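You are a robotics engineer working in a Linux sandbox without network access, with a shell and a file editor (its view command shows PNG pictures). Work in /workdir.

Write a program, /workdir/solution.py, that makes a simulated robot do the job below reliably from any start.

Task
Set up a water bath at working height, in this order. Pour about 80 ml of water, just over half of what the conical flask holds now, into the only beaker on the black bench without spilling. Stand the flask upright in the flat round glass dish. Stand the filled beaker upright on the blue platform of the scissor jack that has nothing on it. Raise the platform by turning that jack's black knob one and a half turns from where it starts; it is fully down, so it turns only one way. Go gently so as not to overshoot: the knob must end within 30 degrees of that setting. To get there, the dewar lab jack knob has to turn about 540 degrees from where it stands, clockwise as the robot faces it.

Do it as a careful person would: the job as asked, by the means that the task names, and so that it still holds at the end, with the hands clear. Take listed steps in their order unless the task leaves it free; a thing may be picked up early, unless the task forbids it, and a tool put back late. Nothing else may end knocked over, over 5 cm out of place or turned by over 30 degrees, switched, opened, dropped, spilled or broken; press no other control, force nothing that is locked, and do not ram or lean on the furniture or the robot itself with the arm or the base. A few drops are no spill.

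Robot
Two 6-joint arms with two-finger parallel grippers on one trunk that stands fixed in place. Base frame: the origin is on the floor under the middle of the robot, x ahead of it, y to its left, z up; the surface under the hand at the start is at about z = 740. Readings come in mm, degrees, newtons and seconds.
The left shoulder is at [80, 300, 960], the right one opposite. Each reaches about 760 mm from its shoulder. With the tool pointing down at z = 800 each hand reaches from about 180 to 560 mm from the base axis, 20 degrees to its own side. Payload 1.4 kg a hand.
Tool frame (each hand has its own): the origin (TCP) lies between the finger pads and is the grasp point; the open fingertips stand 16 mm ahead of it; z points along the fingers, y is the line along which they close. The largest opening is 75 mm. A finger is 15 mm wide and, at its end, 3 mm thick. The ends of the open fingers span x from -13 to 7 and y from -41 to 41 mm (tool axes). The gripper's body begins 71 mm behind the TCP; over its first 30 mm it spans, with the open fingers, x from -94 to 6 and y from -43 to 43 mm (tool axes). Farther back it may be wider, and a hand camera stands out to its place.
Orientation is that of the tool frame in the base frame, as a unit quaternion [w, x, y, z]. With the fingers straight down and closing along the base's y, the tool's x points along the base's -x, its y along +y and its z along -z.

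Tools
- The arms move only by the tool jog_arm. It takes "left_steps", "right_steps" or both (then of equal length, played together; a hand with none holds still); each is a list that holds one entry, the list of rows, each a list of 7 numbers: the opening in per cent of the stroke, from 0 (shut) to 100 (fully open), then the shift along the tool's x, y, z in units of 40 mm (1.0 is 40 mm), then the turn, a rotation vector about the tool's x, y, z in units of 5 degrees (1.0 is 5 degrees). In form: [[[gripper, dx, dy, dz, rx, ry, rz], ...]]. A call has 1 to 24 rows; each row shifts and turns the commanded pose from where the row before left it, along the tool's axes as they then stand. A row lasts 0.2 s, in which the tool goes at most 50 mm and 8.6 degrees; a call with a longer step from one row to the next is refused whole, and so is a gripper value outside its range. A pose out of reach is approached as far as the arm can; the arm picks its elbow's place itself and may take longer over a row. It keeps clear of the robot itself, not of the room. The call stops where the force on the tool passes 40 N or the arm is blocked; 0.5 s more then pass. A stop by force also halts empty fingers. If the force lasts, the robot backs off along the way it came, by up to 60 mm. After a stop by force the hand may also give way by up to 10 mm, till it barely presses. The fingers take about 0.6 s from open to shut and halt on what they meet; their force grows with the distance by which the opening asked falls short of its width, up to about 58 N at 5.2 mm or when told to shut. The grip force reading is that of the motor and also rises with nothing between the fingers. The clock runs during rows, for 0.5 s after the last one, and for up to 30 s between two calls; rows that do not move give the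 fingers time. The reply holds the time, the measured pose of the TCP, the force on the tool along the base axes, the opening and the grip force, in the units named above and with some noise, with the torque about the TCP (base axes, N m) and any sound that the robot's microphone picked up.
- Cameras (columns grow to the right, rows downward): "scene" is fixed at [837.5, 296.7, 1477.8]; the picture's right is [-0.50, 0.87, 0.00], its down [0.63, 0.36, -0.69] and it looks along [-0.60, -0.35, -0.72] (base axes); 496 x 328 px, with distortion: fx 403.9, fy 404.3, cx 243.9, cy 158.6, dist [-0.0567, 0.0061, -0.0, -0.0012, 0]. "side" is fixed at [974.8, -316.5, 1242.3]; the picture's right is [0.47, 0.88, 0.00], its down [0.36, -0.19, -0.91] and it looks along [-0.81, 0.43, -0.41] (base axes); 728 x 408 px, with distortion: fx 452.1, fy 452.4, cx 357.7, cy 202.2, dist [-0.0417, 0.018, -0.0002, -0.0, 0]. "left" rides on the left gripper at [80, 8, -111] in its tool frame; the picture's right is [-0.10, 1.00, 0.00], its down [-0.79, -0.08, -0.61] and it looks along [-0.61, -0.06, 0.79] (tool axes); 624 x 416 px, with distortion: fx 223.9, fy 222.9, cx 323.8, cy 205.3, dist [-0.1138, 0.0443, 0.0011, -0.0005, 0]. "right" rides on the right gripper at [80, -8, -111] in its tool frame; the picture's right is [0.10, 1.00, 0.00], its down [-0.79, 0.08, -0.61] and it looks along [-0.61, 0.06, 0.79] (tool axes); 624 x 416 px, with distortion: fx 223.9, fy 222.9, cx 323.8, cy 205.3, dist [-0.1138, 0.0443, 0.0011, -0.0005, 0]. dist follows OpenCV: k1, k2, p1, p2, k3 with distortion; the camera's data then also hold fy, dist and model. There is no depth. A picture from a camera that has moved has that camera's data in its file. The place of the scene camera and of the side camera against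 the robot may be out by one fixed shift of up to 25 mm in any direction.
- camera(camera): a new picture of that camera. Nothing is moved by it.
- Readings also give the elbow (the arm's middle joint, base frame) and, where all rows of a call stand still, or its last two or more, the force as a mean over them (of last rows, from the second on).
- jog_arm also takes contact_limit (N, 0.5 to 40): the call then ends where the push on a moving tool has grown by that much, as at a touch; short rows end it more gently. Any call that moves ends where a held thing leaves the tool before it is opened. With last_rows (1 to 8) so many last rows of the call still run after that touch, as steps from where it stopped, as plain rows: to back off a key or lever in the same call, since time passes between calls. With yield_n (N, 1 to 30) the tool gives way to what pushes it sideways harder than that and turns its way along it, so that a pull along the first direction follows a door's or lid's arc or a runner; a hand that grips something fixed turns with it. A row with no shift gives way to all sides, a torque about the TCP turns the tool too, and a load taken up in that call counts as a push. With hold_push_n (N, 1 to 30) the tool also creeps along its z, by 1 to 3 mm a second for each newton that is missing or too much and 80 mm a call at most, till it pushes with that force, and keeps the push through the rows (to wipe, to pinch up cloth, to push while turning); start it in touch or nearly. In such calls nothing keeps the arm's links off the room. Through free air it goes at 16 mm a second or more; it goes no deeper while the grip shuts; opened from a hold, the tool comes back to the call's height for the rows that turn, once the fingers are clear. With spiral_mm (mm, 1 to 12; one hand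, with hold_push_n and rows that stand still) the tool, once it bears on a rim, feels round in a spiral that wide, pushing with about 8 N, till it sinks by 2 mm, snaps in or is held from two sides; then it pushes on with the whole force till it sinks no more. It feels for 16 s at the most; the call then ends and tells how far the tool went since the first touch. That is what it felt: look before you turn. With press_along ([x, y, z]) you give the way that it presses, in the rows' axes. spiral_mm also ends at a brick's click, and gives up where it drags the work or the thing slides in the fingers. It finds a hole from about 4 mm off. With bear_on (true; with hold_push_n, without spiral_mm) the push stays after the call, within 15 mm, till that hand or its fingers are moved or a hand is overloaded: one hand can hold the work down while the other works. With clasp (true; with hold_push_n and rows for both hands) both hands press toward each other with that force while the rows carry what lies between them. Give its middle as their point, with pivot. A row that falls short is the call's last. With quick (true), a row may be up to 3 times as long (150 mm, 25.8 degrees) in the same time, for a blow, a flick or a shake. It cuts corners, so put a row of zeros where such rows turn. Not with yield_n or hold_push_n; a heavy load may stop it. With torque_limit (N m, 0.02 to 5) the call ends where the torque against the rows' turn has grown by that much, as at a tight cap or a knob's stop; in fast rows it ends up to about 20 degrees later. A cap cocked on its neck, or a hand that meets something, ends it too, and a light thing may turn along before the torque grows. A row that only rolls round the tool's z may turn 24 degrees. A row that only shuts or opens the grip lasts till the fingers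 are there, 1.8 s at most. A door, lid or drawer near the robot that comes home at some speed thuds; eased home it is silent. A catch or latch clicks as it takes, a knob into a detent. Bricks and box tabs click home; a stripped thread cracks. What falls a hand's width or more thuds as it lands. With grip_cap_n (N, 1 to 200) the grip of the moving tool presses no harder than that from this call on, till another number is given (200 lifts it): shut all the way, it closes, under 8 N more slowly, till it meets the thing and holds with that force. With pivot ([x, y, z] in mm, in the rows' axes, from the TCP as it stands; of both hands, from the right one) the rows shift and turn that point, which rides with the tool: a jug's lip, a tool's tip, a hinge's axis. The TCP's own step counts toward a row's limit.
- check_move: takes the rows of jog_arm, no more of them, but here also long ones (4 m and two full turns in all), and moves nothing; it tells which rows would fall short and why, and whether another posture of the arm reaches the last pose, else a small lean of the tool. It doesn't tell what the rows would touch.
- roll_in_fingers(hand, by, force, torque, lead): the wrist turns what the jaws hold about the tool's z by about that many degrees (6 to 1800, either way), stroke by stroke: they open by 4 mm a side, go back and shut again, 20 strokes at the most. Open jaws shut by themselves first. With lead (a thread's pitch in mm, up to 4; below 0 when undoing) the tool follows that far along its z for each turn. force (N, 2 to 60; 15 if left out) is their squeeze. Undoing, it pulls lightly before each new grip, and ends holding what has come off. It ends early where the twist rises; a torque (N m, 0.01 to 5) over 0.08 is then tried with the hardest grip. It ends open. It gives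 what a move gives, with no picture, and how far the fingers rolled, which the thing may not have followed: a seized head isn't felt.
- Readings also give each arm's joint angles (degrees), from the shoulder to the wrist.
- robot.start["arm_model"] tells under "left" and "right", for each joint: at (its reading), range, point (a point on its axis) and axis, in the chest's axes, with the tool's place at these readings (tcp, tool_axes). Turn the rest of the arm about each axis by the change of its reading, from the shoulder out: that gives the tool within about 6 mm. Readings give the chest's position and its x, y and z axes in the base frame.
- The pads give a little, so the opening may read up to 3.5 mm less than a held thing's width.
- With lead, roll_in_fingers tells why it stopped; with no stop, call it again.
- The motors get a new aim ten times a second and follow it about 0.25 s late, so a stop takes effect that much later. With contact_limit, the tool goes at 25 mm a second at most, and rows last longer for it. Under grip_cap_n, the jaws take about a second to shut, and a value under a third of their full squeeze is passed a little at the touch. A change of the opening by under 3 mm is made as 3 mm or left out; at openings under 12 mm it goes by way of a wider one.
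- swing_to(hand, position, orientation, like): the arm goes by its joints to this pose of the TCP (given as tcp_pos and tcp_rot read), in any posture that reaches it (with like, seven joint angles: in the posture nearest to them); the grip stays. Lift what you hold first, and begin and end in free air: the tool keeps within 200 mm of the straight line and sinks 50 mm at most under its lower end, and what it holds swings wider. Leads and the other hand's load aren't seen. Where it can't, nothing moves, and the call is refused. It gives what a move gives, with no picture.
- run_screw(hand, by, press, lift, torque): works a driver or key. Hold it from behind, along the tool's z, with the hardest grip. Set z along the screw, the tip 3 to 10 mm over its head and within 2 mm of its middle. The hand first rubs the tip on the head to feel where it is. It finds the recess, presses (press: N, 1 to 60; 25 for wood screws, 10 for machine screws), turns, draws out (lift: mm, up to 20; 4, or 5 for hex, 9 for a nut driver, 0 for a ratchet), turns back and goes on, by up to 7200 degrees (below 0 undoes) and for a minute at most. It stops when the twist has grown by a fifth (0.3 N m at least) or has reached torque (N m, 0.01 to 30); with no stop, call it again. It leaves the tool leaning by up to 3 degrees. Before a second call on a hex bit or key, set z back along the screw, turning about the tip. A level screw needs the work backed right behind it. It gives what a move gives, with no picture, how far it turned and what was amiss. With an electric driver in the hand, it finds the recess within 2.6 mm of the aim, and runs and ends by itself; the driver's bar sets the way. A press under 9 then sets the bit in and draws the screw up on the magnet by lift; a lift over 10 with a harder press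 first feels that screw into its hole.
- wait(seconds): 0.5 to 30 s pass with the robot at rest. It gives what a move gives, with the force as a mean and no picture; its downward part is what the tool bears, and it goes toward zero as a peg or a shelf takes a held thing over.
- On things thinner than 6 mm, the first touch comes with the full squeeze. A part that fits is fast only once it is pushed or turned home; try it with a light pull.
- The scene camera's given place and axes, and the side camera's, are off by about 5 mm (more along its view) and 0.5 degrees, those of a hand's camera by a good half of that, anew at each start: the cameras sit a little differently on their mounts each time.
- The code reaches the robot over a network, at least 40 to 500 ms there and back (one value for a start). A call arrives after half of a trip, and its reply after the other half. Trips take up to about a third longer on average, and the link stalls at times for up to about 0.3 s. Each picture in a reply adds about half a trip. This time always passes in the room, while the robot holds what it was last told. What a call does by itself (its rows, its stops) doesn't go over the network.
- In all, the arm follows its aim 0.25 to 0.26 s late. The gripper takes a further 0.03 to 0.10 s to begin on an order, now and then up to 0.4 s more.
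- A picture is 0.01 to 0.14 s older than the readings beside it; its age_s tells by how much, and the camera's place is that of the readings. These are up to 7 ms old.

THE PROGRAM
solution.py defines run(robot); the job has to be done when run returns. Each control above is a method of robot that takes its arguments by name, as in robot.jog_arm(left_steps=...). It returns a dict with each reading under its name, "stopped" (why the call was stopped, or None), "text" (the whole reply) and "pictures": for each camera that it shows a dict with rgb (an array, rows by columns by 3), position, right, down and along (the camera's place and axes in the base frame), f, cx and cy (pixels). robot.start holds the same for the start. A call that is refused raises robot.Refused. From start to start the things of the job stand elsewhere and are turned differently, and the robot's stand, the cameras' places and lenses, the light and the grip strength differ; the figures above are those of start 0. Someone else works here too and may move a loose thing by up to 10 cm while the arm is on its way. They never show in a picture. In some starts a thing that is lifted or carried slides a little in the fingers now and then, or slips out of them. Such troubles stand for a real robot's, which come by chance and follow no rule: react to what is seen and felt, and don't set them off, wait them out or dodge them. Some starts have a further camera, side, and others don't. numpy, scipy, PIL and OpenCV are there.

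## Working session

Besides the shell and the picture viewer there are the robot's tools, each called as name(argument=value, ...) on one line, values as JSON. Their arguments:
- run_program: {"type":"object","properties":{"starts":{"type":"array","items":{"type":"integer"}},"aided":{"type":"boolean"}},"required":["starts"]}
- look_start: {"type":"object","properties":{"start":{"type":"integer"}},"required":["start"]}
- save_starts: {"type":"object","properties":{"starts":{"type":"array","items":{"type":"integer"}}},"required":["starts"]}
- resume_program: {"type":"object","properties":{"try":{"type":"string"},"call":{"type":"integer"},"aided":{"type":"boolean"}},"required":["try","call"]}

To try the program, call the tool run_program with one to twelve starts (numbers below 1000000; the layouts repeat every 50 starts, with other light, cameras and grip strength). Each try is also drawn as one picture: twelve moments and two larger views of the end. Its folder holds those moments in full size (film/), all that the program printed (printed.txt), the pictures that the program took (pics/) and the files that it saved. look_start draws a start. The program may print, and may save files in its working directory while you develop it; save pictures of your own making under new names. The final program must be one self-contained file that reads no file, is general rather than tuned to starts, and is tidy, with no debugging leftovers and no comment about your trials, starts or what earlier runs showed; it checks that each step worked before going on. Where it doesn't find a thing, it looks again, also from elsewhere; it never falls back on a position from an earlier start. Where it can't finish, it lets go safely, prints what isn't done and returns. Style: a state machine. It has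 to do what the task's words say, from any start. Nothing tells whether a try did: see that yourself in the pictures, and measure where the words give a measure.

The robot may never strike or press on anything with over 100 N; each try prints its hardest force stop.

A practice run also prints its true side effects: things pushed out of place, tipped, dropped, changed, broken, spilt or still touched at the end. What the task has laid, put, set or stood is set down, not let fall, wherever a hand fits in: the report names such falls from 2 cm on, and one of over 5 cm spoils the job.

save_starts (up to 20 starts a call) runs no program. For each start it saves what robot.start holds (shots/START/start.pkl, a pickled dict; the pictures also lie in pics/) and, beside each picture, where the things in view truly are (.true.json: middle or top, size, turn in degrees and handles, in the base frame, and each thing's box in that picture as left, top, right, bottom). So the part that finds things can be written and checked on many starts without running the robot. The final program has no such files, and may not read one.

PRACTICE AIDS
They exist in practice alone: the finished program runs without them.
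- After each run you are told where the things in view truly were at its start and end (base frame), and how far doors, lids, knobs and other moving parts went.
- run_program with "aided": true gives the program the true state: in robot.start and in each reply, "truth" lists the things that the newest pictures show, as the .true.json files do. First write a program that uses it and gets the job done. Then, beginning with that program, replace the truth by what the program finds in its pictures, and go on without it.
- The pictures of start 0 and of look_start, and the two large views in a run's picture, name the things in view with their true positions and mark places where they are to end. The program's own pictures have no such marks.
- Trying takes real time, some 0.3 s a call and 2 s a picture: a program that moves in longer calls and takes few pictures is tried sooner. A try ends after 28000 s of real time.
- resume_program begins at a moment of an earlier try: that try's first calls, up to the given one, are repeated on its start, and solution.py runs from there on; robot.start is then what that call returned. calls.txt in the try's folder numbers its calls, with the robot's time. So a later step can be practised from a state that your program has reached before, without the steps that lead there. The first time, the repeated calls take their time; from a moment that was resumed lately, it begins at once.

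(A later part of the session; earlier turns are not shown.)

```bash
cd /workdir && cat build.sh && wc -l src/*.py && cat src/p8_hands.py
```

```text
#!/bin/bash
# build.sh [experiment]   (no arg = final; 'log' = full job with logging)
cd /workdir
if [ -n "$1" ]; then cat src/p[1-9]*.py dev/devlib.py dev/trace.py dev/$1.py > solution.py; else cat src/p*.py > solution.py; fi
python3 -m py_compile solution.py
  177 src/p1_geom.py
  296 src/p2_cal.py
  143 src/p3_glass.py
   26 src/p4_knob.py
  170 src/p5_arm.py
  126 src/p6_plan.py
  260 src/p7_rig.py
  242 src/p8_hands.py
  459 src/p9_job.py
 1899 total


# ---------------------------------------------------------------- handling the glassware

GRIP_HEIGHT, GRIP_WIDTH = {FLASK: 117.0, BEAKER: 50.0}, {FLASK: 35.5, BEAKER: 69.0}
AZIMUTHS = sorted(range(-110, 111, 10), key=abs)
SIGHT_DIP = 32.0  # with flatter fingers the camera does not show the foot of a held thing
ON_RIM, IN_DISH = 14.0, 11.5  # the flask's foot is as wide as the dish, and sinks into it only this little
TO_THE_BEAD = 26.0  # a flask that slides through the fingers is caught by its bead


def nominal_grasp(thing, dip):
    """The thing's pose in the tool's axes, with the fingers `dip` degrees below level; its own x is where they head."""
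    return invert((GRIP_HEIGHT[thing] * UP, tool_axes(0, dip)))


def dip_of(grasp):
    return -np.arcsin(grasp[1][2, 2]) / DEG


def holding(place, az, grasp, axes=np.eye(3)):
    """The tool's pose when what it holds is at a place, upright unless `axes` lean, and the fingers head to `az`."""
    return compose((place, axes @ rot_z(az)), invert(grasp))


def backed_off(pose, distance):
    return moved(pose, -distance * pose[1][:, 2])


def sighting(grip, grasp, distance=75.0):
    """A pose short of a grip, with the fingers dipped so far that the camera shows the whole thing."""
    p, R = backed_off(grip, distance)
    return p, R @ rot_y(max(10.0, 43 - dip_of(grasp)))


class Hands(Rig):
    """Takes things and stands them down."""

    def plan_grip(self, hand, thing, place, grasp, axes=np.eye(3)):
        """From which azimuth the hand can take the thing at a place, or leave it there: (azimuth, margin)."""
        bearing = azimuth(place - arm_root(hand))
        there = [other for other, known in self.places.items() if other is thing or apart(known, place) < 25]

        def poses_of(az):
            pose = holding(place, az, grasp, axes)
            return pose, backed_off(pose, 75), moved(pose, 30 * UP), sighting(pose, grasp), sighting(pose, grasp, 48)

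        return self.best(hand, [bearing + a for a in AZIMUTHS], poses_of, self.room(hand, there, PARKED), plenty=20)

    def plan_transfer(self, thing, goals, hands, dips):
        """The first hand, dip and goal with room to take the thing from its place to there, else the roomiest."""
        best = (None, 2.0)
        for hand, dip in itertools.product(hands, dips):
            grasp = nominal_grasp(thing, dip)
            at_start = self.plan_grip(hand, thing, self.places[thing], grasp, self.axes_of(thing))[1]
            for goal in goals if at_start > best[1] else ():
                margin = min(at_start, self.plan_grip(hand, thing, goal, grasp)[1])
                if margin >= 12:
                    return hand, dip, goal
                if margin > best[1]:
                    best = ((hand, dip, goal), margin)
        if best[0] is None:
            raise Trouble("there is no room to move the %s" % thing.name)
        return best[0]

    def spare_places(self, hand, thing, grasp, near, needed):
        """Free places on the bench where the hand can leave the thing with this margin, the nearest first."""
        spots = self.jack.to_base(plan_grid((-50, 0), 300, 20, BENCH).reshape(-1, 3))
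        gaps = self.room(hand, [thing], PARKED).gaps(np.c_[spots + 20 * UP, np.full(len(spots), thing.radius)], False)
        spots = spots[(gaps > 30) & (self.jack.to_own(spots)[:, 0] > BENCH_EDGE + 50)]
        return (spot for spot in sorted(spots, key=lambda spot: apart(spot, near))
                if self.plan_grip(hand, thing, spot, grasp)[1] > needed)

    def close_in(self, hand, thing, grasp):
        """Brings the open fingers round a thing, looking as it goes. Returns the azimuth to which they head."""
        arm = self.arms[hand]
        for _ in range(5):
            known, axes = self.places[thing], self.axes_of(thing)
            az, margin = self.plan_grip(hand, thing, known, grasp, axes)
            if margin < 2:
                raise Trouble("the %s cannot be gripped where it stands" % thing.name)
            self.go(hand, sighting(holding(known, az, grasp, axes), grasp))
            place = self.spot(thing, arm.look())
            hidden = place is None
            place = self.places[thing] = self.locate(thing, hand) if hidden else place
            if np.linalg.norm(place - known) > 7:
                continue
            if hidden:
                self.go(hand, sighting(holding(place, az, grasp, axes), grasp))
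            arm.move(sighting(holding(place, az, grasp, axes), grasp, 48), 10)
            nearer, match = (place, 1.0) if hidden else thing.refine([arm.look()], place, axes)
            if match > 0.6 * thing.threshold and apart(nearer, place) < 4:
                self.places[thing] = (place + nearer) / 2
                grip = holding(self.places[thing], az, grasp, axes)
                arm.move(backed_off(grip, 35), 8)
                arm.settle()
                arm.move(grip, 7)
                arm.settle()
                return az
            arm.move(sighting(holding(place, az, grasp, axes), grasp), 10)
        raise Trouble("the %s does not stay in place" % thing.name)

    def take(self, hand, thing, dip, mass):
        """Grips a thing and lifts it clear."""
        arm, grasp = self.arms[hand], nominal_grasp(thing, dip)
        arm.grip(75)
        az = self.close_in(hand, thing, grasp)
        arm.grip(0)
        if abs(arm.width - GRIP_WIDTH[thing]) > 5:
            raise Trouble("the fingers missed the %s" % thing.name)
        arm.thing, arm.taken_from, arm.held_width = thing, self.places.pop(thing), arm.width
        place, axes = compose(invert(arm.pose), (arm.taken_from, self.axes_of(thing) @ rot_z(az)))
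        arm.grasp = (place * [1, 0, 1], rot_y(turn_of(axes @ grasp[1].T)[1]) @ grasp[1])
        self.leans.pop(thing, None)
        arm.target = arm.joints(arm.pose)
        arm.bear(mass)
        arm.move(holding(arm.taken_from + 28 * UP, az, arm.grasp), 8)
        self.check_grip(hand)

    def follow_load(self, hand):
        """Looks how the held thing lies in the fingers now. Returns the picture, and whether it has slid down."""
        arm = self.arms[hand]
        view = arm.look()
        if arm.width < arm.held_width - 7:
            raise Trouble("the %s has slipped out" % arm.thing.name)
        whole = dip_of(arm.grasp) > SIGHT_DIP
        shape, pivots = HELD_FLASK if arm.thing is FLASK else arm.thing, range(-12, 13, 2) if whole else (-3, 0, 3)
        kept, lower = (fit_in_hand(shape, view, arm.pose, arm.grasp, pivots, slides, (-1, 0, 1), 1.2)
                       for slides in (np.arange(-6, 8, 1.5), np.arange(-36, -11, 1.5)))
        slid = lower[0] > max(kept[0] + 0.07, 0.65 * shape.threshold)
        if arm.thing is FLASK and arm.width > arm.held_width + 1.2:
            slid, arm.grasp = True, (arm.grasp[0] - TO_THE_BEAD * arm.grasp[1][:, 2], arm.grasp[1])
        elif slid:
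            arm.grasp = lower[1]
        elif whole and arm.thing is FLASK:
            match, grasp = fit_in_hand(FLASK, view, arm.pose, arm.grasp, np.arange(-16, 16.1, 0.5), [0], np.arange(-3, 3.1, 0.5), 0.8)
            arm.grasp = grasp if match > FLASK.threshold else arm.grasp
        elif whole and kept[0] > shape.threshold and abs(dip_of(kept[1]) - dip_of(arm.grasp)) > 5:
            arm.grasp = kept[1]
        arm.held_width = arm.width
        return view, slid

    def follow_tipped_flask(self, hand, view):
        """Whether a picture shows that the tipped flask's weight has turned it about the pads; the grasp follows it."""
        arm, gain = self.arms[hand], 0.0
        for shape, blur in ((MOUTH, 0.8), (HELD_FLASK, 1.2)):
            kept, sunk = (fit_in_hand(shape, view, arm.pose, arm.grasp, pivots, np.arange(-6, 7), (-1, 0, 1), blur)
                          for pivots in (range(-9, 7, 3), range(-39, -14, 3)))
            gain += sunk[0] - kept[0]
        if gain > 0.36:
            arm.grasp = sunk[1]
        return gain > 0.36

    def check_grip(self, hand):
        """Makes sure that the thing is still held as it was taken. Returns the picture."""
        view, slid = self.follow_load(hand)
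        if slid:
            raise Trouble("the %s has slid in the fingers" % self.arms[hand].thing.name)
        return view

    def bring(self, hand, place, height):
        """Carries the held thing to hang upright over a place. Returns the azimuth to which the fingers head."""
        arm = self.arms[hand]
        az, margin = self.plan_grip(hand, arm.thing, place, arm.grasp)
        if margin < 0:
            raise Trouble("the %s cannot be set down there" % arm.thing.name)
        self.carry(hand, holding(place + height * UP, az, arm.grasp))
        return az

    def touch_down(self, hand, place, az):
        """Lowers the held thing toward a place in small steps. Returns the height at which it stops following, or None."""
        arm = self.arms[hand]
        arm.move(holding(place + 6 * UP, az, arm.grasp), 3)
        for _ in range(8):
            before = arm.load_pose[0][2]
            arm.lead(between(arm.aim, moved(arm.aim, -3 * UP), 1.6, 1))
            if before - arm.load_pose[0][2] < 1.2 and arm.pose[0][2] > arm.aim[0][2] + 2:
                return arm.load_pose[0][2]
        return None

    def lower(self, hand, place):
        """Lowers the held thing upright onto a place. Returns whether it came all the way down."""
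        arm = self.arms[hand]
        foot, axes = arm.load_pose
        if apart(foot, place) < 15 and foot[2] < place[2] + 12:
            az = azimuth(axes[:, 0])
        else:
            az = self.bring(hand, place, 28)
            self.follow_load(hand)
            arm.move(holding(place + 18 * UP, az, arm.grasp), 6)
            arm.settle(tolerance=2.5, tries=3)
        self.touch_down(hand, place, az)
        return arm.load_pose[0][2] < place[2] + 11

    def stand(self, hand, place):
        """Sets the held thing down at a place; if something is in the way there, at a spare place on the bench."""
        arm = self.arms[hand]
        if not self.lower(hand, place) and place[2] == BENCH:
            arm.move(moved(arm.aim, 35 * UP), 8)
            spare = (spot for spot in self.spare_places(hand, arm.thing, arm.grasp, place, 9) if apart(spot, place) > 110)
            place = next(spare, place)
            self.lower(hand, place)
        self.let_go(hand, place)

    def put_back(self, hand, suits=lambda place: True):
        """Stands the held thing on the bench: where it came from, or else on the nearest spare place that suits."""
        arm = self.arms[hand]
        places = itertools.chain([arm.taken_from] if arm.taken_from[2] == BENCH else [],
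                                 self.spare_places(hand, arm.thing, arm.grasp, arm.taken_from, 6))
        self.stand(hand, next(filter(suits, places), arm.taken_from))

    def let_go(self, hand, place):
        """Hands the weight over to the support, opens the fingers and draws them away."""
        arm = self.arms[hand]
        arm.relax()
        self.places[arm.thing], arm.thing = place, None
        arm.grip(75)
        arm.move(backed_off(arm.aim, 75), 8)

    def free_hand(self, hand):
        """After trouble: stands down what the hand still holds, or else opens it and draws it back."""
        arm = self.arms[hand]
        arm.rest()
        if arm.thing is not None and arm.width > arm.held_width - 7:
            arm.regain_step()
            return self.put_back(hand)
        if arm.thing is not None:
            self.places[arm.thing], arm.thing = self.landing(arm.load_pose[0]), None
            arm.bear(0.0)
        if arm.opening < 100 or self.room(hand).clearance(arm, arm.q, arm.width) < 5:
            arm.grip(34 if self.at_the_knob(hand) else 75)
            arm.move(backed_off(arm.aim, 60), 8)
        arm.regain_step()

    def landing(self, point):
        """Where a thing comes to stand that leaves the fingers at this point."""
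        if (abs(self.jack.to_own(point)[:2]) < PLATE_HALF + 15).all():
            return at_height(point, PLATE_TOP)
        return at_height(point, BENCH + IN_DISH * (DISH in self.places and apart(point, self.places[DISH]) < 20))

    def at_the_knob(self, hand):
        return np.linalg.norm(self.jack.to_own(self.arms[hand].pose[0]) - [KNOB_X, 0, KNOB_Z]) < 66
```

```bash
cd /workdir && cat src/p3_glass.py && cat dev/st2.py && cat dev/scache.py
```

```text
# ---------------------------------------------------------------- glassware

class Glass:
    """A round glass thing.

    `foot`, if any, is the ring (radius, height) whose near half stands out bright against the bench, `rings` are seen
    all round, `walls` are the straight runs (r0, z0, r1, z1) of its outline, and `posts` (radius, top) enclose it.
    """

    def __init__(self, name, foot, rings, walls, posts, threshold):
        self.name, self.foot, self.walls, self.posts, self.threshold = name, foot, walls, posts, threshold
        self.radius, self.height = max(posts)[0], posts[-1][1]
        near_half = [(*foot, a) for a in np.linspace(-75, 75, 24)] if foot else []
        self.on_foot = np.s_[:, :len(near_half)]
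        self.arcs = np.array(near_half + [(r, z, a + 9 * i) for i, (r, z) in enumerate(rings)
                                          for a in np.linspace(0, 360, int(0.8 * r), endpoint=False)]).T
        self.wall = np.array([(r0 + (r1 - r0) * t, z0 + (z1 - z0) * t, (r1 - r0) / (z1 - z0), side)
                              for r0, z0, r1, z1 in walls for t in np.linspace(0, 1, int((z1 - z0) / 7))
                              for side in (1, -1)]).reshape(-1, 4).T

    def outline(self, eyes):
        """Points and directions of its visible lines, foot first, in its own axes, for each of these eye points."""
        facing = np.arctan2(eyes[:, 1:2], eyes[:, :1])
        r, z, a = self.arcs
        a = facing + a * DEG
        arcs = np.stack([r * np.cos(a), r * np.sin(a), z + 0 * a, -np.sin(a), np.cos(a), 0 * a], -1)
        r, z, slope, side = self.wall
        a = facing + side * np.arccos(np.clip((r + slope * (eyes[:, 2:] - z)) / np.hypot(eyes[:, :1], eyes[:, 1:2]), -1, 1))
        walls = np.stack([r * np.cos(a), r * np.sin(a), z + 0 * a, slope * np.cos(a), slope * np.sin(a), 1 + 0 * a], -1)
        lines = np.concatenate([arcs, walls], 1)
        return lines[..., :3], lines[..., 3:]

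    def hide_in(self, view, pose):
        """Masks the thing in a picture, so that it is not taken for another."""
        place, axes = pose
        view.hide(view.project(self.outline((view.p - place)[None] @ axes)[0][0] @ axes.T + place))

    def balls(self):
        """Balls (x, y, z, radius) that cover it, in its own axes."""
        return np.array([(*((r - 12) * heading(a) + z * UP), 12) for (r, _), z in zip(self.posts, (12, 42, 78, 132))
                         for a in range(0, 360, 45)])

    def match(self, views, places, blur, axes=np.eye(3)):
        """How well the pictures show the thing with its foot at each of these places: about 0 (not at all) to 1."""
        total, count = np.zeros(len(places)), np.zeros(len(places))
        for view in views:
            points, tangents = self.outline((view.p - places) @ axes)
            points = points @ axes.T + places[:, None]
            uv = view.project(points)
            along = view.project(points + tangents @ axes.T) - uv
            along = np.exp(1j * np.arctan2(along[..., 1], along[..., 0]))
            lines, steps = view.grain(blur)
            fit = (sample(lines, uv) / along ** 2).real
            fit[self.on_foot] += (1j * sample(steps, uv[self.on_foot]) / along[self.on_foot]).real
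            shown = view.shows(uv)
            total += (fit * shown).sum(1)
            count += shown.sum(1)
        return total / np.maximum(count, 0.75 * points.shape[1] * np.sqrt(len(views)))

    def refine(self, views, place, axes=np.eye(3)):
        for half, cell in ((4.0, 1.0), (1.0, 0.25)):
            places = plan_grid(place, half, cell, place[2]).reshape(-1, 3)
            score = self.match(views, places, 0.8, axes)
            place = places[score.argmax()]
        return place, float(score.max())

    def search(self, views, places, axes=np.eye(3)):
        """The best of these places for the thing, refined: (place, match)."""
        score = np.concatenate([self.match(views, part, 1.6, axes) for part in np.array_split(places, len(places) // 2000 + 1)])
        found = []
        for _ in range(3):
            peak = places[score.argmax()]
            found.append(self.refine(views, peak, axes))
            score[np.linalg.norm(places - peak, axis=1) < 9] = -1
        return max(found, key=lambda f: f[1])

    def fit_lean(self, views, place):
        """How the thing stands near a place: (match, its foot, its lean as a rotation vector)."""
        best = (0.0, place, np.zeros(3))
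        for half, cell, steepest, step, blur in ((15.0, 3.0, 15, 3, 1.6), (3.0, 1.0, 2, 1, 0.8)):
            places, fits = plan_grid(best[1], half, cell, place[2]).reshape(-1, 3), []
            for lean in plan_grid(best[2], steepest, step, 0).reshape(-1, 3):
                score = self.match(views, places, blur, turn(lean))
                fits.append((float(score.max()), places[score.argmax()], lean))
            best = max(fits, key=lambda fit: fit[0])
        return best


FLASK = Glass("flask", (41.3, 4.3), ((17, 145),), ((41.2, 6, 20.5, 86), (15.7, 106, 16.2, 139)),
              ((42, 30), (35, 60), (28, 100), (19, 146)), 0.8)
BEAKER = Glass("beaker", (33.8, 3.8), ((34.6, 95.8),), ((33.9, 8, 34.1, 90),), ((35, 30), (35, 60), (38, 96)), 0.62)
DISH = Glass("dish", (43.2, 3), ((43, 2.5), (43.2, 15)), (), ((45, 15),), 0.56)
HELD_FLASK = Glass("flask", FLASK.foot, ((17.3, 144.5), (17.3, 145.5), (17.3, 146.5)), FLASK.walls, FLASK.posts, 0.8)
MOUTH = Glass("flask", None, ((17, 145),) * 3, (), FLASK.posts, 0.4)


def fit_in_hand(thing, view, tool, grasp, pivots, slides, asides, blur):
    """The best match for a held thing, among these turns about the pads and shifts up its axis and aside: (match, grasp)."""
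    shifted = grasp[0] + np.array([slide * grasp[1][:, 2] + (0, aside, 0) for slide in slides for aside in asides])
    fits = []
    for pivot in pivots:
        places, axes = shifted @ rot_y(pivot).T, rot_y(pivot) @ grasp[1]
        score = thing.match([view], tool[0] + places @ tool[1].T, blur, tool[1] @ axes)
        fits.append((float(score.max()), (places[score.argmax()], axes)))
    return max(fits, key=lambda fit: fit[0])


class LevelGauge:
    """Reads the beaker's content from the far edge of the water's surface, against pictures taken before the pour.

    Where the water has risen the far wall looks lighter or darker than it did; drops above it show only as thin streaks.
    """

    HEIGHTS = np.arange(-3, 62, 0.25)
    INNER_RADIUS = 33.3
    ML_PER_MM = np.pi * INNER_RADIUS ** 2 / 1000

    def __init__(self, views, place, held):
        self.place, self.held, self.floor = place, held, 3.5
        self.before = np.mean([self.wall(view) for view in views], axis=0)
        if not held:
            fading = -np.median(ndimage.gaussian_filter1d(self.before, 4, axis=0, order=1), axis=1)
            self.floor = self.HEIGHTS[np.where((self.HEIGHTS > 0) & (self.HEIGHTS < 6), fading, -np.inf).argmax()]

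    def wall(self, view):
        """The far wall's brightness by height and direction."""
        around = np.array([heading(azimuth(self.place - view.p) + a) for a in np.linspace(-55, 55, 45)])
        uv = view.project(self.place + self.INNER_RADIUS * around + self.HEIGHTS[:, None, None] * UP)
        return sample(view.rgb.astype(np.float32).mean(2) + 2, uv)

    def millilitres(self, view):
        wall = self.wall(view)
        dry, above = self.HEIGHTS > 42, self.HEIGHTS > self.floor + self.held / self.ML_PER_MM + 1.5
        exposure = np.median((wall / self.before)[dry])
        change = np.percentile(abs(ndimage.gaussian_filter(wall / exposure - self.before, (2, 1))), 40, axis=1)
        change -= np.median(change[dry])
        plateau = change[above & ~dry].max(initial=0)
        if plateau < 0.13 * np.percentile(self.before, 30):
            return self.held
        wet = np.minimum(change / plateau, 0.8) - 0.4
        return self.ML_PER_MM * (self.HEIGHTS[above][np.cumsum(wet[above]).argmax()] - self.floor)
__name__='x'
exec(open('/workdir/dev/st.py').read())
def arc(lo,hi,r=17,z=145):
    g=Glass('f',None,((r,z),),(),FLASK.posts,.4);g.arcs=np.array([(r,z,a) for a in np.linspace(lo,hi,16)]).T;return g
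NEAR,FAR=arc(-60,60),arc(120,240)
def sc2(a):
    n,i=a;l=C[n][i];v=dec(l);g=l['grasp'];pos=False
    if dip_of(g)>30 and n<'040': g=turned(g,rot_y(dip_of(g)-15));pos=True
    if n=='035_start119' and l['true']==26: pos=True
    out=[fit_in_hand(s,v,l['pose'],g,piv,sl,(-1,0,1),b)[0] for s in (NEAR,FAR) for b in (.8,1.2) for piv,sl in ((range(-9,7,3),np.arange(-6,7)),(range(-6,4,3),np.arange(-3,4)),([0],np.arange(-4,5)))]
    return n,i,pos,np.array(out)
import __main__;__main__.sc2=sc2;sc2.__module__='__main__'
R0=pickle.load(open('/tmp/sc.pkl','rb'))
from multiprocessing import Pool
with Pool(2) as p: R=p.map(sc2,[r[:2] for r in R0],4)
pos=np.array([r[2] for r in R]);S=np.array([r[3] for r in R])
for k in range(S.shape[1]): print(k,'neg low',np.sort(S[~pos,k])[:5],'med %.2f'%np.median(S[~pos,k]),'pos',np.sort(S[pos,k]),'109',[round(r[3][k],2) for r in R if r[0]=='044_start109'])
exec(open('/workdir/dev/load.py').read())
F='/workdir/dev/sunk.pkl';C=pickle.load(open(F,'rb')) if os.path.exists(F) else {}
for d in sorted(sum([glob.glob('/workdir/runs/%s_start*'%r) for r in sys.argv[1:]],[])):
    n=os.path.basename(d)
    if n in C or not os.path.exists(d+'/log.pkl'): continue
    D=pickle.load(open(d+'/log.pkl','rb'));out=[]
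    for l in D['views']:
        if l['thing'] in('flask',) and l['tag'].split('/')[0] in('pour','put_flask_back') and l.get('grasp') is not None:
            t=[t['tilt'] for t in l['truth'] or [] if t['name']=='conical flask']
            l=dict(l,true=t[0] if t else np.nan,model=np.arccos(compose(l['pose'],l['grasp'])[1][2,2])/DEG);del l['truth'];out.append(l)
    C[n]=out;del D
pickle.dump(C,open(F,'wb'))
for n,o in C.items():
    x=[(l['tag'].replace('check_grip','cg'),round(l['model']),l['true'],round(dip_of(l['grasp']))) for l in o if abs(l['model']-l['true'])>4]
    if x: print(n,x)
print(len(C),sum(map(len,C.values())))
```

```bash
cd /workdir && cat src/p9_job.py
```

```text
# ---------------------------------------------------------------- the job

WANTED_ML, WANTED_TURN = 80.0, 540.0
FLASK_KG, BEAKER_KG = 0.26, 0.09  # as they stand at the start
POURING_DIPS, FLASK_DIPS, BEAKER_DIPS = (15, 25, 40), (55, 40, 70), (35, 45, 30)
POISED = (55.0, 62.0)  # tilt and extra height at which the flask arrives over the beaker
BRIMMING, STEEPEST = 70.0, 104.0  # tilts between which the water runs
POUR_SWEEP = ((96.0, 0.0), POISED, (80.0, 0.0), (55.0, 0.0), (68.0, 0.0))
PINCH_RADIUS = 27.0  # from the knob's axis to the TCP
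LONGEST_STROKE = 35.0  # well under the angle from lobe to lobe, so that the lobes tell how far the knob has followed
SEEKING = np.array([(-4.5, 0, 0), (0, 4, 0), (4, 0, 0), (0, -4, 0), (-3, -1, 0), (2.5, 0, 0)])  # mm from the dish's middle


def pouring(beaker, way, grasp, tilt, higher=0.0):
    """The tool's pose with the flask's lip over the beaker, tipped toward the azimuth way[0] and spun by way[1]."""
    az, spin = way
    tip = turn(tilt * heading(az + 90))
    above_rim = np.interp(tilt, (50, 60, 70, 80, 90), (64, 49, 38, 30, 26)) + higher
    lip = beaker + (BEAKER.height + above_rim) * UP + 2 * heading(az)
    return compose((lip - tip @ (145 * UP + 16 * heading(az)), tip @ rot_z(az + spin)), invert(grasp))


def at_knob(jack, angle, side, turned, radius):
    """Tool pose with the fingers on the knob's two faces, `angle` degrees from straight above toward the jack's left."""
    outward = jack.R @ rot_x(-angle)[:, 2]
    closing = side * jack.R[:, 0]
    centre = jack.to_base([KNOB_X, 0, KNOB_Z + KNOB_RISE * turned])
    return centre + radius * outward, np.c_[np.cross(outward, closing), closing, -outward]


class Job(Hands):
    """A state machine: each state does one step, checks it, and returns the state that follows."""

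    MOST_STATES, MOST_TROUBLES = 80, 10

    def __init__(self, robot):
        super().__init__(robot)
        self.pourer, self.pouring_dip = "right", POURING_DIPS[0]
        self.poured, self.dish_offset = 0.0, np.zeros(3)
        self.turned, self.unseen_turn, self.first_phase = 0.0, 0.0, None
        self.open_steps = [("pouring 80 ml into the beaker", self.arrange, [FLASK, BEAKER, DISH]),
                           ("standing the flask in the dish", self.stand_flask, [FLASK, BEAKER, DISH]),
                           ("standing the beaker on the jack", self.stand_beaker, [BEAKER]),
                           ("turning the knob", self.turn_knob, [])]

    @property
    def helper(self):
        return OTHER[self.pourer]

    def run(self):
        state, troubles = self.prepare, 0
        for _ in range(self.MOST_STATES):
            try:
                state = state()
            except (Trouble, self.robot.Refused) as trouble:
                print("Trouble:", trouble)
                state, troubles = self.recover, troubles + 1
            if state is None or troubles == self.MOST_TROUBLES:
                break
        self.withdraw()
        for name, *_ in self.open_steps:
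            print("Not done:", name)

    # ---- states

    def prepare(self):
        self.find_jack()
        self.survey([FLASK, BEAKER, DISH])
        self.pourer = "left" if self.jack.to_own(self.places[FLASK])[1] > 0 else "right"
        return self.next_step

    def next_step(self):
        return self.open_steps[0][1] if self.open_steps else None

    def step_done(self):
        del self.open_steps[0]
        return self.next_step

    def recover(self):
        """Frees the hands and takes stock of the bench again."""
        if self.calibration.jack is None:
            return self.prepare
        for hand in SIDE:
            self.free_hand(hand)
        for hand in SIDE:
            self.park(hand)
        loose = self.open_steps[0][2]
        if loose and all(self.places.get(thing, BENCH * UP)[2] == BENCH for thing in loose):
            self.survey(loose)
        return self.next_step

    def arrange(self):
        """Sees that the beaker stands where the flask can be tipped over it."""
        self.pourer, self.pouring_dip, _ = self.plan_transfer(FLASK, [self.places[FLASK]], [self.pourer, self.helper], POURING_DIPS)
        grasp, place = nominal_grasp(FLASK, self.pouring_dip), self.locate(BEAKER, self.helper)
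        if place[2] == BENCH and self.plan_pour(place, grasp, 9):
            return self.pour
        hand, dip, _ = self.plan_transfer(BEAKER, [place], [self.helper], BEAKER_DIPS)
        for needed in (14, 9):
            for spot in self.spare_places(hand, BEAKER, nominal_grasp(BEAKER, dip), place, needed):
                if self.plan_pour(spot, grasp, needed):
                    self.take(hand, BEAKER, dip, BEAKER_KG + self.poured / 1000)
                    self.stand(hand, spot)
                    self.locate(BEAKER, hand)
                    return self.pour
        raise Trouble("there is no place to pour")

    def pour(self):
        arm, watcher = self.arms[self.pourer], self.arms[self.helper]
        if arm.thing is None:
            self.take(self.pourer, FLASK, self.pouring_dip, FLASK_KG - self.poured / 1000)
        known = self.places[BEAKER]
        plan = self.plan_pour(known, arm.grasp, 9) or self.plan_pour(known, arm.grasp, 3)
        if not plan:
            return self.put_flask_back
        way, watch = plan
        self.go(self.helper, watch)
        self.carry(self.pourer, pouring(known, way, arm.grasp, *POISED))
        if self.follow_tipped_flask(self.pourer, self.check_grip(self.pourer)):
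            raise Trouble("the flask has turned in the fingers")
        beaker = self.spot(BEAKER, watcher.look())
        if beaker is None or apart(beaker, known) > 8:
            self.locate(BEAKER, self.helper)
            return self.pour
        self.places[BEAKER] = beaker
        try:
            filled = self.fill(beaker, way)
        finally:
            self.tip_to(beaker, way, POISED[0], 2.5)
            arm.move(pouring(beaker, way, arm.grasp, *POISED), 12)
            self.follow_tipped_flask(self.pourer, arm.look())
        if not filled:
            return self.pour
        self.step_done()
        return self.put_flask_back

    def put_flask_back(self):
        """Stands the flask where it can be taken again with steep fingers."""
        steep = nominal_grasp(FLASK, FLASK_DIPS[0])
        self.put_back(self.pourer, lambda place: self.plan_grip(self.pourer, FLASK, place, steep)[1] > 6)
        return self.next_step

    def stand_flask(self):
        """Takes the flask anew with steep fingers, so that the camera shows its foot, and feels it into the dish."""
        self.park(self.helper)
        if FLASK in self.leans:
            return self.lift_flask_off
        if self.places[FLASK][2] == BENCH + IN_DISH:
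            return self.check_flask
        dish = self.locate(DISH, self.pourer)
        hand, dip, _ = self.plan_transfer(FLASK, [dish + IN_DISH * UP], [self.pourer, self.helper], FLASK_DIPS)
        self.take(hand, FLASK, dip, FLASK_KG - self.poured / 1000)
        self.seat_flask(hand, self.aim_at_dish(hand))
        return self.check_flask

    def lift_flask_off(self):
        """Moves a flask that sits badly from the dish to the bench, where it can be taken straight again."""
        hand, dip, _ = self.plan_transfer(FLASK, [self.places[FLASK]], [self.pourer], FLASK_DIPS)
        self.take(hand, FLASK, dip, FLASK_KG - self.poured / 1000)
        return self.put_flask_back

    def check_flask(self):
        foot = self.places[FLASK]
        views = list(filter(None, [self.look_at(self.pourer, foot + 40 * UP, swing, 45, 260) for swing in (-25, 30)]))
        match, place, lean = FLASK.fit_lean(views, foot)
        if match < FLASK.threshold:
            self.places[FLASK] = at_height(foot, BENCH)
            raise Trouble("the flask is not seen in the dish")
        dish, match = DISH.search(views, plan_grid(place, 60, 3.0, BENCH).reshape(-1, 3))
        beside = match > DISH.threshold and apart(dish, place) > 14
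        if beside or np.linalg.norm(lean) > 5:
            self.places[FLASK], self.leans[FLASK] = place, lean
            self.places[DISH] = dish if beside else self.places[DISH]
            self.dish_offset += 0 if beside else 4 * unit(np.cross(lean, UP))
            raise Trouble("the flask does not sit in the dish")
        self.park(self.pourer)
        return self.step_done

    def stand_beaker(self):
        if self.well_on_platform(self.locate(BEAKER, self.helper)):
            return self.check_beaker
        toward = unit(at_height(arm_root(self.helper) - self.jack.origin, 0))
        goals = [at_height(self.jack.origin + offset * toward, PLATE_TOP) for offset in (0, 15, 30)]
        hand, dip, goal = self.plan_transfer(BEAKER, goals, [self.helper, self.pourer], BEAKER_DIPS)
        self.take(hand, BEAKER, dip, BEAKER_KG + self.poured / 1000)
        self.stand(hand, goal)
        return self.check_beaker

    def check_beaker(self):
        for hand, swing in itertools.product((self.helper, self.pourer), (0, 30)):
            view = self.look_at(hand, self.places[BEAKER] + 30 * UP, swing, 45, 260)
            place = view and self.spot(BEAKER, view)
            if place is not None and self.well_on_platform(place):
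                return self.step_done
        raise Trouble("the beaker is not seen on the platform")

    def well_on_platform(self, place):
        return place[2] == PLATE_TOP and (abs(self.jack.to_own(place)[:2]) < PLATE_HALF - BEAKER.radius - 10).all()

    def turn_knob(self):
        for hand in SIDE:
            self.park(hand)
        hand, side, first, last = self.plan_strokes()
        watcher, watch = self.plan_knob_view(hand, side, first, last)
        self.arms[hand].grip(34)
        for _ in range(int(1.3 * WANTED_TURN / (first - last)) + 6):
            self.go(watcher, watch)
            self.read_knob(self.arms[watcher])
            left = WANTED_TURN - self.turned
            if abs(left) < 8:
                return self.step_done
            stroke, middle = left / np.ceil(abs(left) / (first - last)), (first + last) / 2
            self.stroke(hand, side, middle + stroke / 2, middle - stroke / 2)
        raise Trouble("the knob does not follow the hand")

    def withdraw(self):
        """Leaves both hands empty and clear, as far as that can be done safely."""
        for action, hand in itertools.product((self.free_hand, self.park) if self.open_steps else (self.park,), SIDE):
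            try:
                action(hand)
            except (Trouble, self.robot.Refused) as trouble:
                print("Trouble:", trouble)

    # ---- pouring

    def plan_pour(self, beaker, grasp, needed):
        """A way of tipping the flask over a beaker, and a pose to watch it from, with this margin; or None.

        Tipped sideways, the flask cannot sink about the pads; tipped forward, its stream misses the lower finger.
        """
        hand, arm = self.pourer, self.arms[self.pourer]
        room = self.room(hand, [FLASK, BEAKER], PARKED)
        room.posts.append((beaker, 27, BENCH + 80))
        bearing, load = azimuth(beaker - arm_root(hand)), balls_at(FLASK.balls(), grasp)
        spins = np.array([61, 53]) - 0.4 * dip_of(grasp)
        ways = [(bearing + side * a, -side * spin) for spin in spins for a in range(50, 141, 10) for side in (1, -1)]
        sweeps = [[pouring(beaker, way, grasp, *stage) for stage in POUR_SWEEP] for way in ways]
        margins = np.array([self.margin(hand, sweep, room, 35, load, needed) for sweep in sweeps])
        for i in np.argsort(-np.minimum(margins, 15), kind="stable")[:8]:
            if margins[i] > needed:
                watch = self.plan_watch(beaker, np.array([np.vstack([
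                    arm_balls(arm, arm.joints(pose), 35), balls_at(load, pose)]) for pose in sweeps[i]]))
                if watch is not None:
                    return ways[i], watch
        return None

    def plan_watch(self, beaker, swept):
        """A pose clear of the pouring arm's sweep from which the helper sees the water rise, best against bare bench; or None."""
        hand, point = self.helper, beaker + 25 * UP
        room = self.room(hand, [BEAKER])
        room.posts.append((beaker, BEAKER.radius, BENCH + BEAKER.height))
        room.other_arm = np.vstack([room.other_arm, *swept])
        sight = Room(self.jack, other_arm=np.vstack(swept[[0, 2]]))
        options = []
        for az in azimuth(beaker - arm_root(hand)) + np.arange(-90, 91, 15):
            behind = np.array([[*(beaker + rot_z(az) @ [ahead, aside, 2]), 0] for ahead in (58, 102) for aside in (-24, 24)])
            backdrop = min(sight.gaps(behind, False).min(), self.jack.to_own(behind[:, :3])[:, 0].min() - BENCH_EDGE, 0) / 2
            options += [(distance / 20 + abs(roll) / 20 + elevation / 4 - backdrop, az, elevation, distance, 25, roll)
                        for elevation in (28, 36) for distance in (240, 280, 320) for roll in (0, -40, 40)]
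        for _, *option in sorted(options):
            pose = look_pose(hand, point, *option)
            if self.margin(hand, [pose], room, enough=8) > 8:
                eye = pose[0] + pose[1] @ CAMERA_PLACE[hand]
                line = np.array([[*(point + (eye - point) * t), 15] for t in np.linspace(0.2, 0.9, 8)])
                if sight.gaps(line, False).min() > 0:
                    return pose
        return None

    def tip_to(self, beaker, way, tilt, pace):
        """Tips the flask about its lip, by `pace` degrees a row."""
        arm = self.arms[self.pourer]
        now = np.arccos(compose(arm.aim, arm.grasp)[1][2, 2]) / DEG
        stations = [pouring(beaker, way, arm.grasp, t) for t in np.linspace(now, tilt, int(abs(tilt - now) / 5) + 2)]
        arm.lead(smooth([arm.aim] + stations, 4 * pace, pace))

    def fill(self, beaker, way):
        """Tips the flask little by little until the beaker holds enough. Returns False if the beaker is lost to view."""
        arm, watcher = self.arms[self.pourer], self.arms[self.helper]
        tilt = BRIMMING
        self.tip_to(beaker, way, tilt, 2.5)
        arm.settle(tolerance=3)
        views = [watcher.glance() for _ in range(2)]
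        place, match = BEAKER.refine(views, beaker)
        gauge = LevelGauge(views, place, self.poured)

        def read(pause, count):
            self.robot.wait(seconds=pause)
            views = [watcher.glance() for _ in range(count)]
            content = float(np.median([gauge.millilitres(view) for view in views]))
            if BEAKER.refine(views[-1:], place)[1] < 0.55 * BEAKER.threshold or content > self.poured + 50:
                return False
            self.poured, arm.mass = content, FLASK_KG - content / 1000
            return True

        while match > 0.7 * BEAKER.threshold and tilt < STEEPEST:
            tilt += 1.8 if self.poured == 0 else np.clip((WANTED_ML - self.poured) / 25, 0.4, 1.3)
            self.tip_to(beaker, way, tilt, 0.5)
            if not read(*((1.0, 1) if self.poured < 45 else (2.5, 2))):
                return False
            if self.poured > WANTED_ML - 3:
                self.tip_to(beaker, way, tilt - 7, 1.5)
                if not read(5.0, 3):
                    return False
                if self.poured > WANTED_ML - 5:
                    return True
        if tilt < STEEPEST:
            return False
        raise Trouble("the water does not run")

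    # ---- the dish

    def plan_dish_view(self, hand):
        """A tool pose near the dish from which the camera sees it past the held flask, or None."""
        arm, dish, room = self.arms[hand], self.places[DISH], self.room(hand, other=PARKED)
        az = self.plan_grip(hand, FLASK, dish + IN_DISH * UP, arm.grasp)[0]
        if az is None:
            raise Trouble("the dish is out of reach")
        rim = dish + np.array([50 * heading(a) for a in range(0, 360, 30)])

        def poses_of(option):
            swing, ahead, aside, height = option
            pose = holding(dish + rot_z(az + swing) @ [ahead, aside, height], az + swing, arm.grasp)
            eye = pose[0] + pose[1] @ CAMERA_PLACE[hand]
            seen = (rim - eye) @ pose[1] @ CAMERA_AXES[hand]
            seen = seen[:, :2] / seen[:, 2:]
            clear = (seen[:, 1] > -0.95).all() and (seen[:, 1] < -0.1).all() and (abs(seen[:, 0]) < 1.2).all()
            return [pose] if clear and not room.hides(eye, dish) else [moved(pose, 1e4 * UP)]

        options = [(swing, ahead, aside, height) for height in (30, 65, 100) for swing in (0, -20, 20, -45, 45)
                   for ahead in (0, -30, -60, -90, -130) for aside in (-110, 110)]
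        option, margin = self.best(hand, options, poses_of, room, arm.width, arm.load_balls, 15)
        return poses_of(option)[0] if margin >= 3 else None

    def aim_at_dish(self, hand):
        """Looks at the dish and the held flask in one picture. Returns the place to aim the flask's foot at."""
        for _ in range(3):
            known, pose = self.places[DISH], self.plan_dish_view(hand)
            if pose is None:
                return known
            self.carry(hand, pose)
            dish = self.spot(DISH, self.check_grip(hand))
            if dish is None:
                break
            self.places[DISH] = dish
            if apart(dish, known) < 7:
                return dish
        raise Trouble("the dish is not where it was")

    def seat_flask(self, hand, dish):
        """Sets the foot lightly on the rim and slides it once round the middle; once it has dropped in, the dish goes along."""
        arm = self.arms[hand]
        az = self.bring(hand, dish, 32)
        seen = self.spot(DISH, self.check_grip(hand))
        if seen is not None and apart(seen, dish) > 20:
            self.places[DISH] = seen
            raise Trouble("the dish has been moved")
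        path = dish + self.dish_offset + SEEKING @ rot_z(az).T
        arm.move(holding(path[0] + (ON_RIM + 9) * UP, az, arm.grasp), 4)
        arm.settle()
        if self.touch_down(hand, path[0] + ON_RIM * UP, az) is None:
            raise Trouble("the flask finds no rim")
        for goal in path[1:]:
            for _ in range(7):
                way, press = at_height(goal - arm.load_pose[0], 0), arm.pose[0][2] - arm.aim[0][2]
                if np.linalg.norm(way) < 1.6:
                    break
                arm.lead([moved(arm.aim, 2 * unit(way) + np.clip(press - 3.5, -1, 1) * UP)])
        self.places[DISH] = at_height(arm.load_pose[0], BENCH)
        self.let_go(hand, self.places[DISH] + IN_DISH * UP)

    # ---- the knob

    def plan_strokes(self):
        """The hand, the way round it is held, and the first and last angle of a stroke amid the widest free arc."""
        def margin(hand, side, angle):
            room, least = self.room(hand, other=PARKED), np.inf
            for radius in (PINCH_RADIUS, 55, 73):
                q = self.calibration.joints_for(hand, at_knob(self.jack, angle, side, 0, radius))
                if joint_margin(q) < 0:
                    return -1.0
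                least = min(least, joint_margin(q) + 3, room.gaps(arm_balls(self.arms[hand], q, 34)[FAR_FROM_TIPS]).min())
            return least

        angles = np.arange(-50, 56, 2.5)
        margins = {way: np.array([margin(*way, angle) for angle in angles]) for way in itertools.product(SIDE, (1, -1))}
        for needed, shortest in ((8, 25), (5, 15), (2, 10)):
            runs = [(*way, angles[run.stop - 1], angles[run.start]) for way, row in margins.items()
                    for run, in ndimage.find_objects(ndimage.label(row > needed)[0])]
            runs = [run for run in runs if run[2] - run[3] >= shortest]
            if runs:
                hand, side, first, last = max(runs, key=lambda run: run[2] - run[3])
                spare = max(0.0, first - last - LONGEST_STROKE) / 2
                return hand, side, first - spare, last + spare
        raise Trouble("the knob is out of reach")

    def plan_knob_view(self, hand, side, first, last):
        """The hand and pose that see the knob's face best; the idle hand has to keep clear of the strokes."""
        arm, centre, idle_room = self.arms[hand], self.jack.to_base([KNOB_FACE, 0, KNOB_Z]), self.room(OTHER[hand])
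        idle_room.other_arm = np.vstack([arm_balls(arm, arm.joints(at_knob(self.jack, a, side, 0, r)), 34)
                                         for a in np.linspace(first, last, 6) for r in (PINCH_RADIUS, 73)])
        options = []
        for watcher, room, bonus in ((OTHER[hand], idle_room, 0.1), (hand, None, 0.0)):
            pose = self.viewpoint(watcher, centre, self.jack.yaw, 30, 230, 30, room)
            if pose is not None:
                facing = unit(centre - pose[0] - pose[1] @ CAMERA_PLACE[watcher]) @ self.jack.R[:, 0]
                options.append((facing + bonus, watcher, pose))
        if not options:
            raise Trouble("the knob cannot be seen")
        return max(options, key=lambda option: option[0])[1:]

    def read_knob(self, arm):
        """Corrects the count of degrees by where the lobes are seen: the knob has gone some or all of the hand's way."""
        arm.rest()
        phase, match = lobe_phase(arm.glance(), self.jack, KNOB_Z + KNOB_RISE * self.turned)
        if match > 0.4:
            if self.first_phase is None:
                self.first_phase = phase - self.turned
            halfway = self.turned - (self.unseen_turn / 2 if abs(self.unseen_turn) < 1.2 * LONGEST_STROKE else 0)
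            self.turned, self.unseen_turn = halfway + wrap(phase - self.first_phase - halfway, 360 / LOBES), 0.0

    def stroke(self, hand, side, first, last):
        """Pinches the knob's faces, swings the hand round its axis, and lets go."""
        arm = self.arms[hand]

        def pose(angle, radius, more=0.0):
            return at_knob(self.jack, angle, side, self.turned + more, radius)

        def angle_now():
            outward = -arm.pose[1][:, 2] @ self.jack.R
            return np.arctan2(outward[1], outward[2]) / DEG

        if self.at_the_knob(hand):
            arm.lead(smooth([arm.aim] + [pose(a, 55) for a in np.linspace(angle_now(), first, 6)], 15, 6))
        else:
            self.go(hand, pose(first, 73))
        radius = PINCH_RADIUS
        for _ in range(4):
            arm.move(pose(first, radius), 7)
            short = (pose(first, PINCH_RADIUS)[0] - arm.pose[0]) @ arm.pose[1][:, 2]
            if short < 2:
                break
            radius -= min(short, 4)
        arm.grip(0)
        if not 10 < arm.width < 24:
            raise Trouble("the fingers missed the knob")
        before = angle_now()
        try:
            arm.lead(smooth([pose(a, radius, first - a) for a in np.linspace(first, last, 13)], 10, 4))
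        finally:
            swung = 0.97 * (before - angle_now())
            self.turned, self.unseen_turn = self.turned + swung, self.unseen_turn + swung
        arm.grip(34)
        arm.move(pose(last, 55), 9)


def run(robot):
    Job(robot).run()
```

```bash
cd /workdir && cat dev/st.py; cat dev/sum.py; cat dev/trace.py | head -60
```

```text
exec(open('/workdir/dev/load.py').read())
C=pickle.load(open('/workdir/dev/sunk.pkl','rb'))
def dec(l):
    v=View.__new__(View);v.__dict__.update(l['v']);v.layers={};v.rgb=cv2.imdecode(v.rgb,1);v.free=np.unpackbits(v.free).reshape(v.rgb.shape[:2])>0;return v
def turned(g,R): return R@g[0],R@g[1]
def scores(a):
    n,i=a;l=C[n][i];v=dec(l);g=l['grasp'];pos=False
    if dip_of(g)>30 and n<'040': g=turned(g,rot_y(dip_of(g)-15));pos=True
    if n=='035_start119' and l['true']==26: pos=True
    out=[]
    for shape,blur in((MOUTH,.8),(HELD_FLASK,1.2)):
        for piv in(range(-9,7,3),range(-39,-14,3)):
            out.append([fit_in_hand(shape,v,l['pose'],turned(g,rot_z(r)),piv,np.arange(-6,7),(-1,0,1),blur)[0] for r in(-4,-2,0,2,4)])
    return n,i,pos,np.array(out)
if __name__=='__main__':
    jobs=[(n,i) for n,o in C.items() for i,l in enumerate(o) if (40<l['model']<65 and 'fill' not in l['tag']) or (n=='035_start119' and l['true']==26)]
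    from multiprocessing import Pool
    with Pool(2) as p: R=p.map(scores,jobs,4)
    pickle.dump(R,open('/tmp/sc.pkl','wb'))
import sys,glob,re
for run in sys.argv[1:]:
  for d in sorted(glob.glob('/workdir/runs/%s_start*'%run)):
    try: L=open(d+'/trace.txt').read().split('\n')
    except OSError: print(d,'no trace');continue
    ml=[l.split() for l in L if ' ML ' in l]
    print(d.split('/')[-1],'ML last',[m[2] for m in ml[-3:]],'max true tilt',max([int(m[8]) for m in ml if m[8]!='None'] or [0]),'first water',next((m[8] for m in ml if float(m[2])>0),None),'floor',ml and ml[0][4])
    kn=[re.findall(r'sum (\S+) truth (\S+)',l)[0] for l in L if 'KNOB' in l]
    print('   knob err',[round(float(a)-float(b)) for a,b in kn if b!='None'],'minmatch',min([float(l.split()[-1]) for l in L if ' lobes ' in l] or [0]))
    for l in L:
        if ('!!' in l and not l.startswith(' ')) or 'LEAN' in l: print('   ',l.strip()[:200])
import traceback,functools
TRACE=[];JOB=[None]
def tr(*a): TRACE.append('  '*TAG[0].count('/')+'%.0f '%LAST[0].get('time_s',0)+' '.join(map(str,a)))
def tv(name,key):
    for r in [LAST[0]]+QLOG[::-1][:30]:
        for t in r.get('truth') or []:
            if t['name']==name: return t.get(key)
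def traced(cls,name,show=True):
    f=getattr(cls,name)
    @functools.wraps(f)
    def g(self,*a,**k):
        old=TAG[0];TAG[0]=(old+'/' if old else '')+name
        try:
            r=f(self,*a,**k)
            if show: tr(name,[getattr(x,'name',x) for x in a if isinstance(x,(str,Glass,int))],'->',getattr(r,'__name__',r if not isinstance(r,View) else ''),note(self,name))
            return r
        except Exception as e:
            tr(name,'!!',repr(e));raise
        finally: TAG[0]=old
    setattr(cls,name,g)
def note(job,name):
    if name=='read_knob': return 'KNOB sum %.1f truth %s'%(job.turned,tv('dewar lab jack knob','now'))
    if name=='survey': return {k.name:v.round(1).tolist() for k,v in job.places.items()}
    if name=='let_go': return [(n[:7],tv(n,'centre'),tv(n,'tilt')) for k,n in NAMES]
    if name in('take','check_grip'): return [(a.width,round(dip_of(a.grasp),1)) for a in job.arms.values() if a.thing]
    return ''
for n in 'prepare survey locate spot arrange pour fill put_flask_back stand_flask check_flask stand_beaker turn_knob take stand let_go read_knob plan_strokes check_grip recover free_hand withdraw seat_flask aim_at_dish touch_down lower check_beaker'.split(): traced(Job,n)
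for n in 'find_jack plan_pour plan_watch carry stroke close_in tip_to'.split(): traced(Job,n,False)
_ml=LevelGauge.millilitres
def millilitres(s,v):
    r=_ml(s,v);a=JOB[0].arms[JOB[0].pourer];tr('ML %.1f floor %.2f tilt %.1f true %s'%(r,s.floor,np.arccos(a.load_pose[1][2,2])/DEG,tv('conical flask','tilt')));return r
LevelGauge.millilitres=millilitres
_fit=fit_in_hand
def fit_in_hand(thing,view,tool,grasp,*a):
    m,g=_fit(thing,view,tool,grasp,*a);tr('FIT',thing.name,'foot shift',((g[0]-grasp[0])@grasp[1]).round(1),'ddip %.1f m %.2f'%(dip_of(g)-dip_of(grasp),m),'true tilt',tv(dict(NAMES)[thing.name],'tilt'));return m,g
_lp=lobe_phase
def lobe_phase(*a):
    r=_lp(*a);tr('lobes %.0f m %.2f'%r);return r
_fl=Glass.fit_lean
def fl(s,*a):
    r=_fl(s,*a);tr('LEAN m %.2f'%r[0],r[1],r[2],'true',tv('conical flask','tilt'));return r
Glass.fit_lean=fl
def finish(job):
    dump(job);open('trace.txt','w').write('\n'.join(TRACE)+'\n')
```

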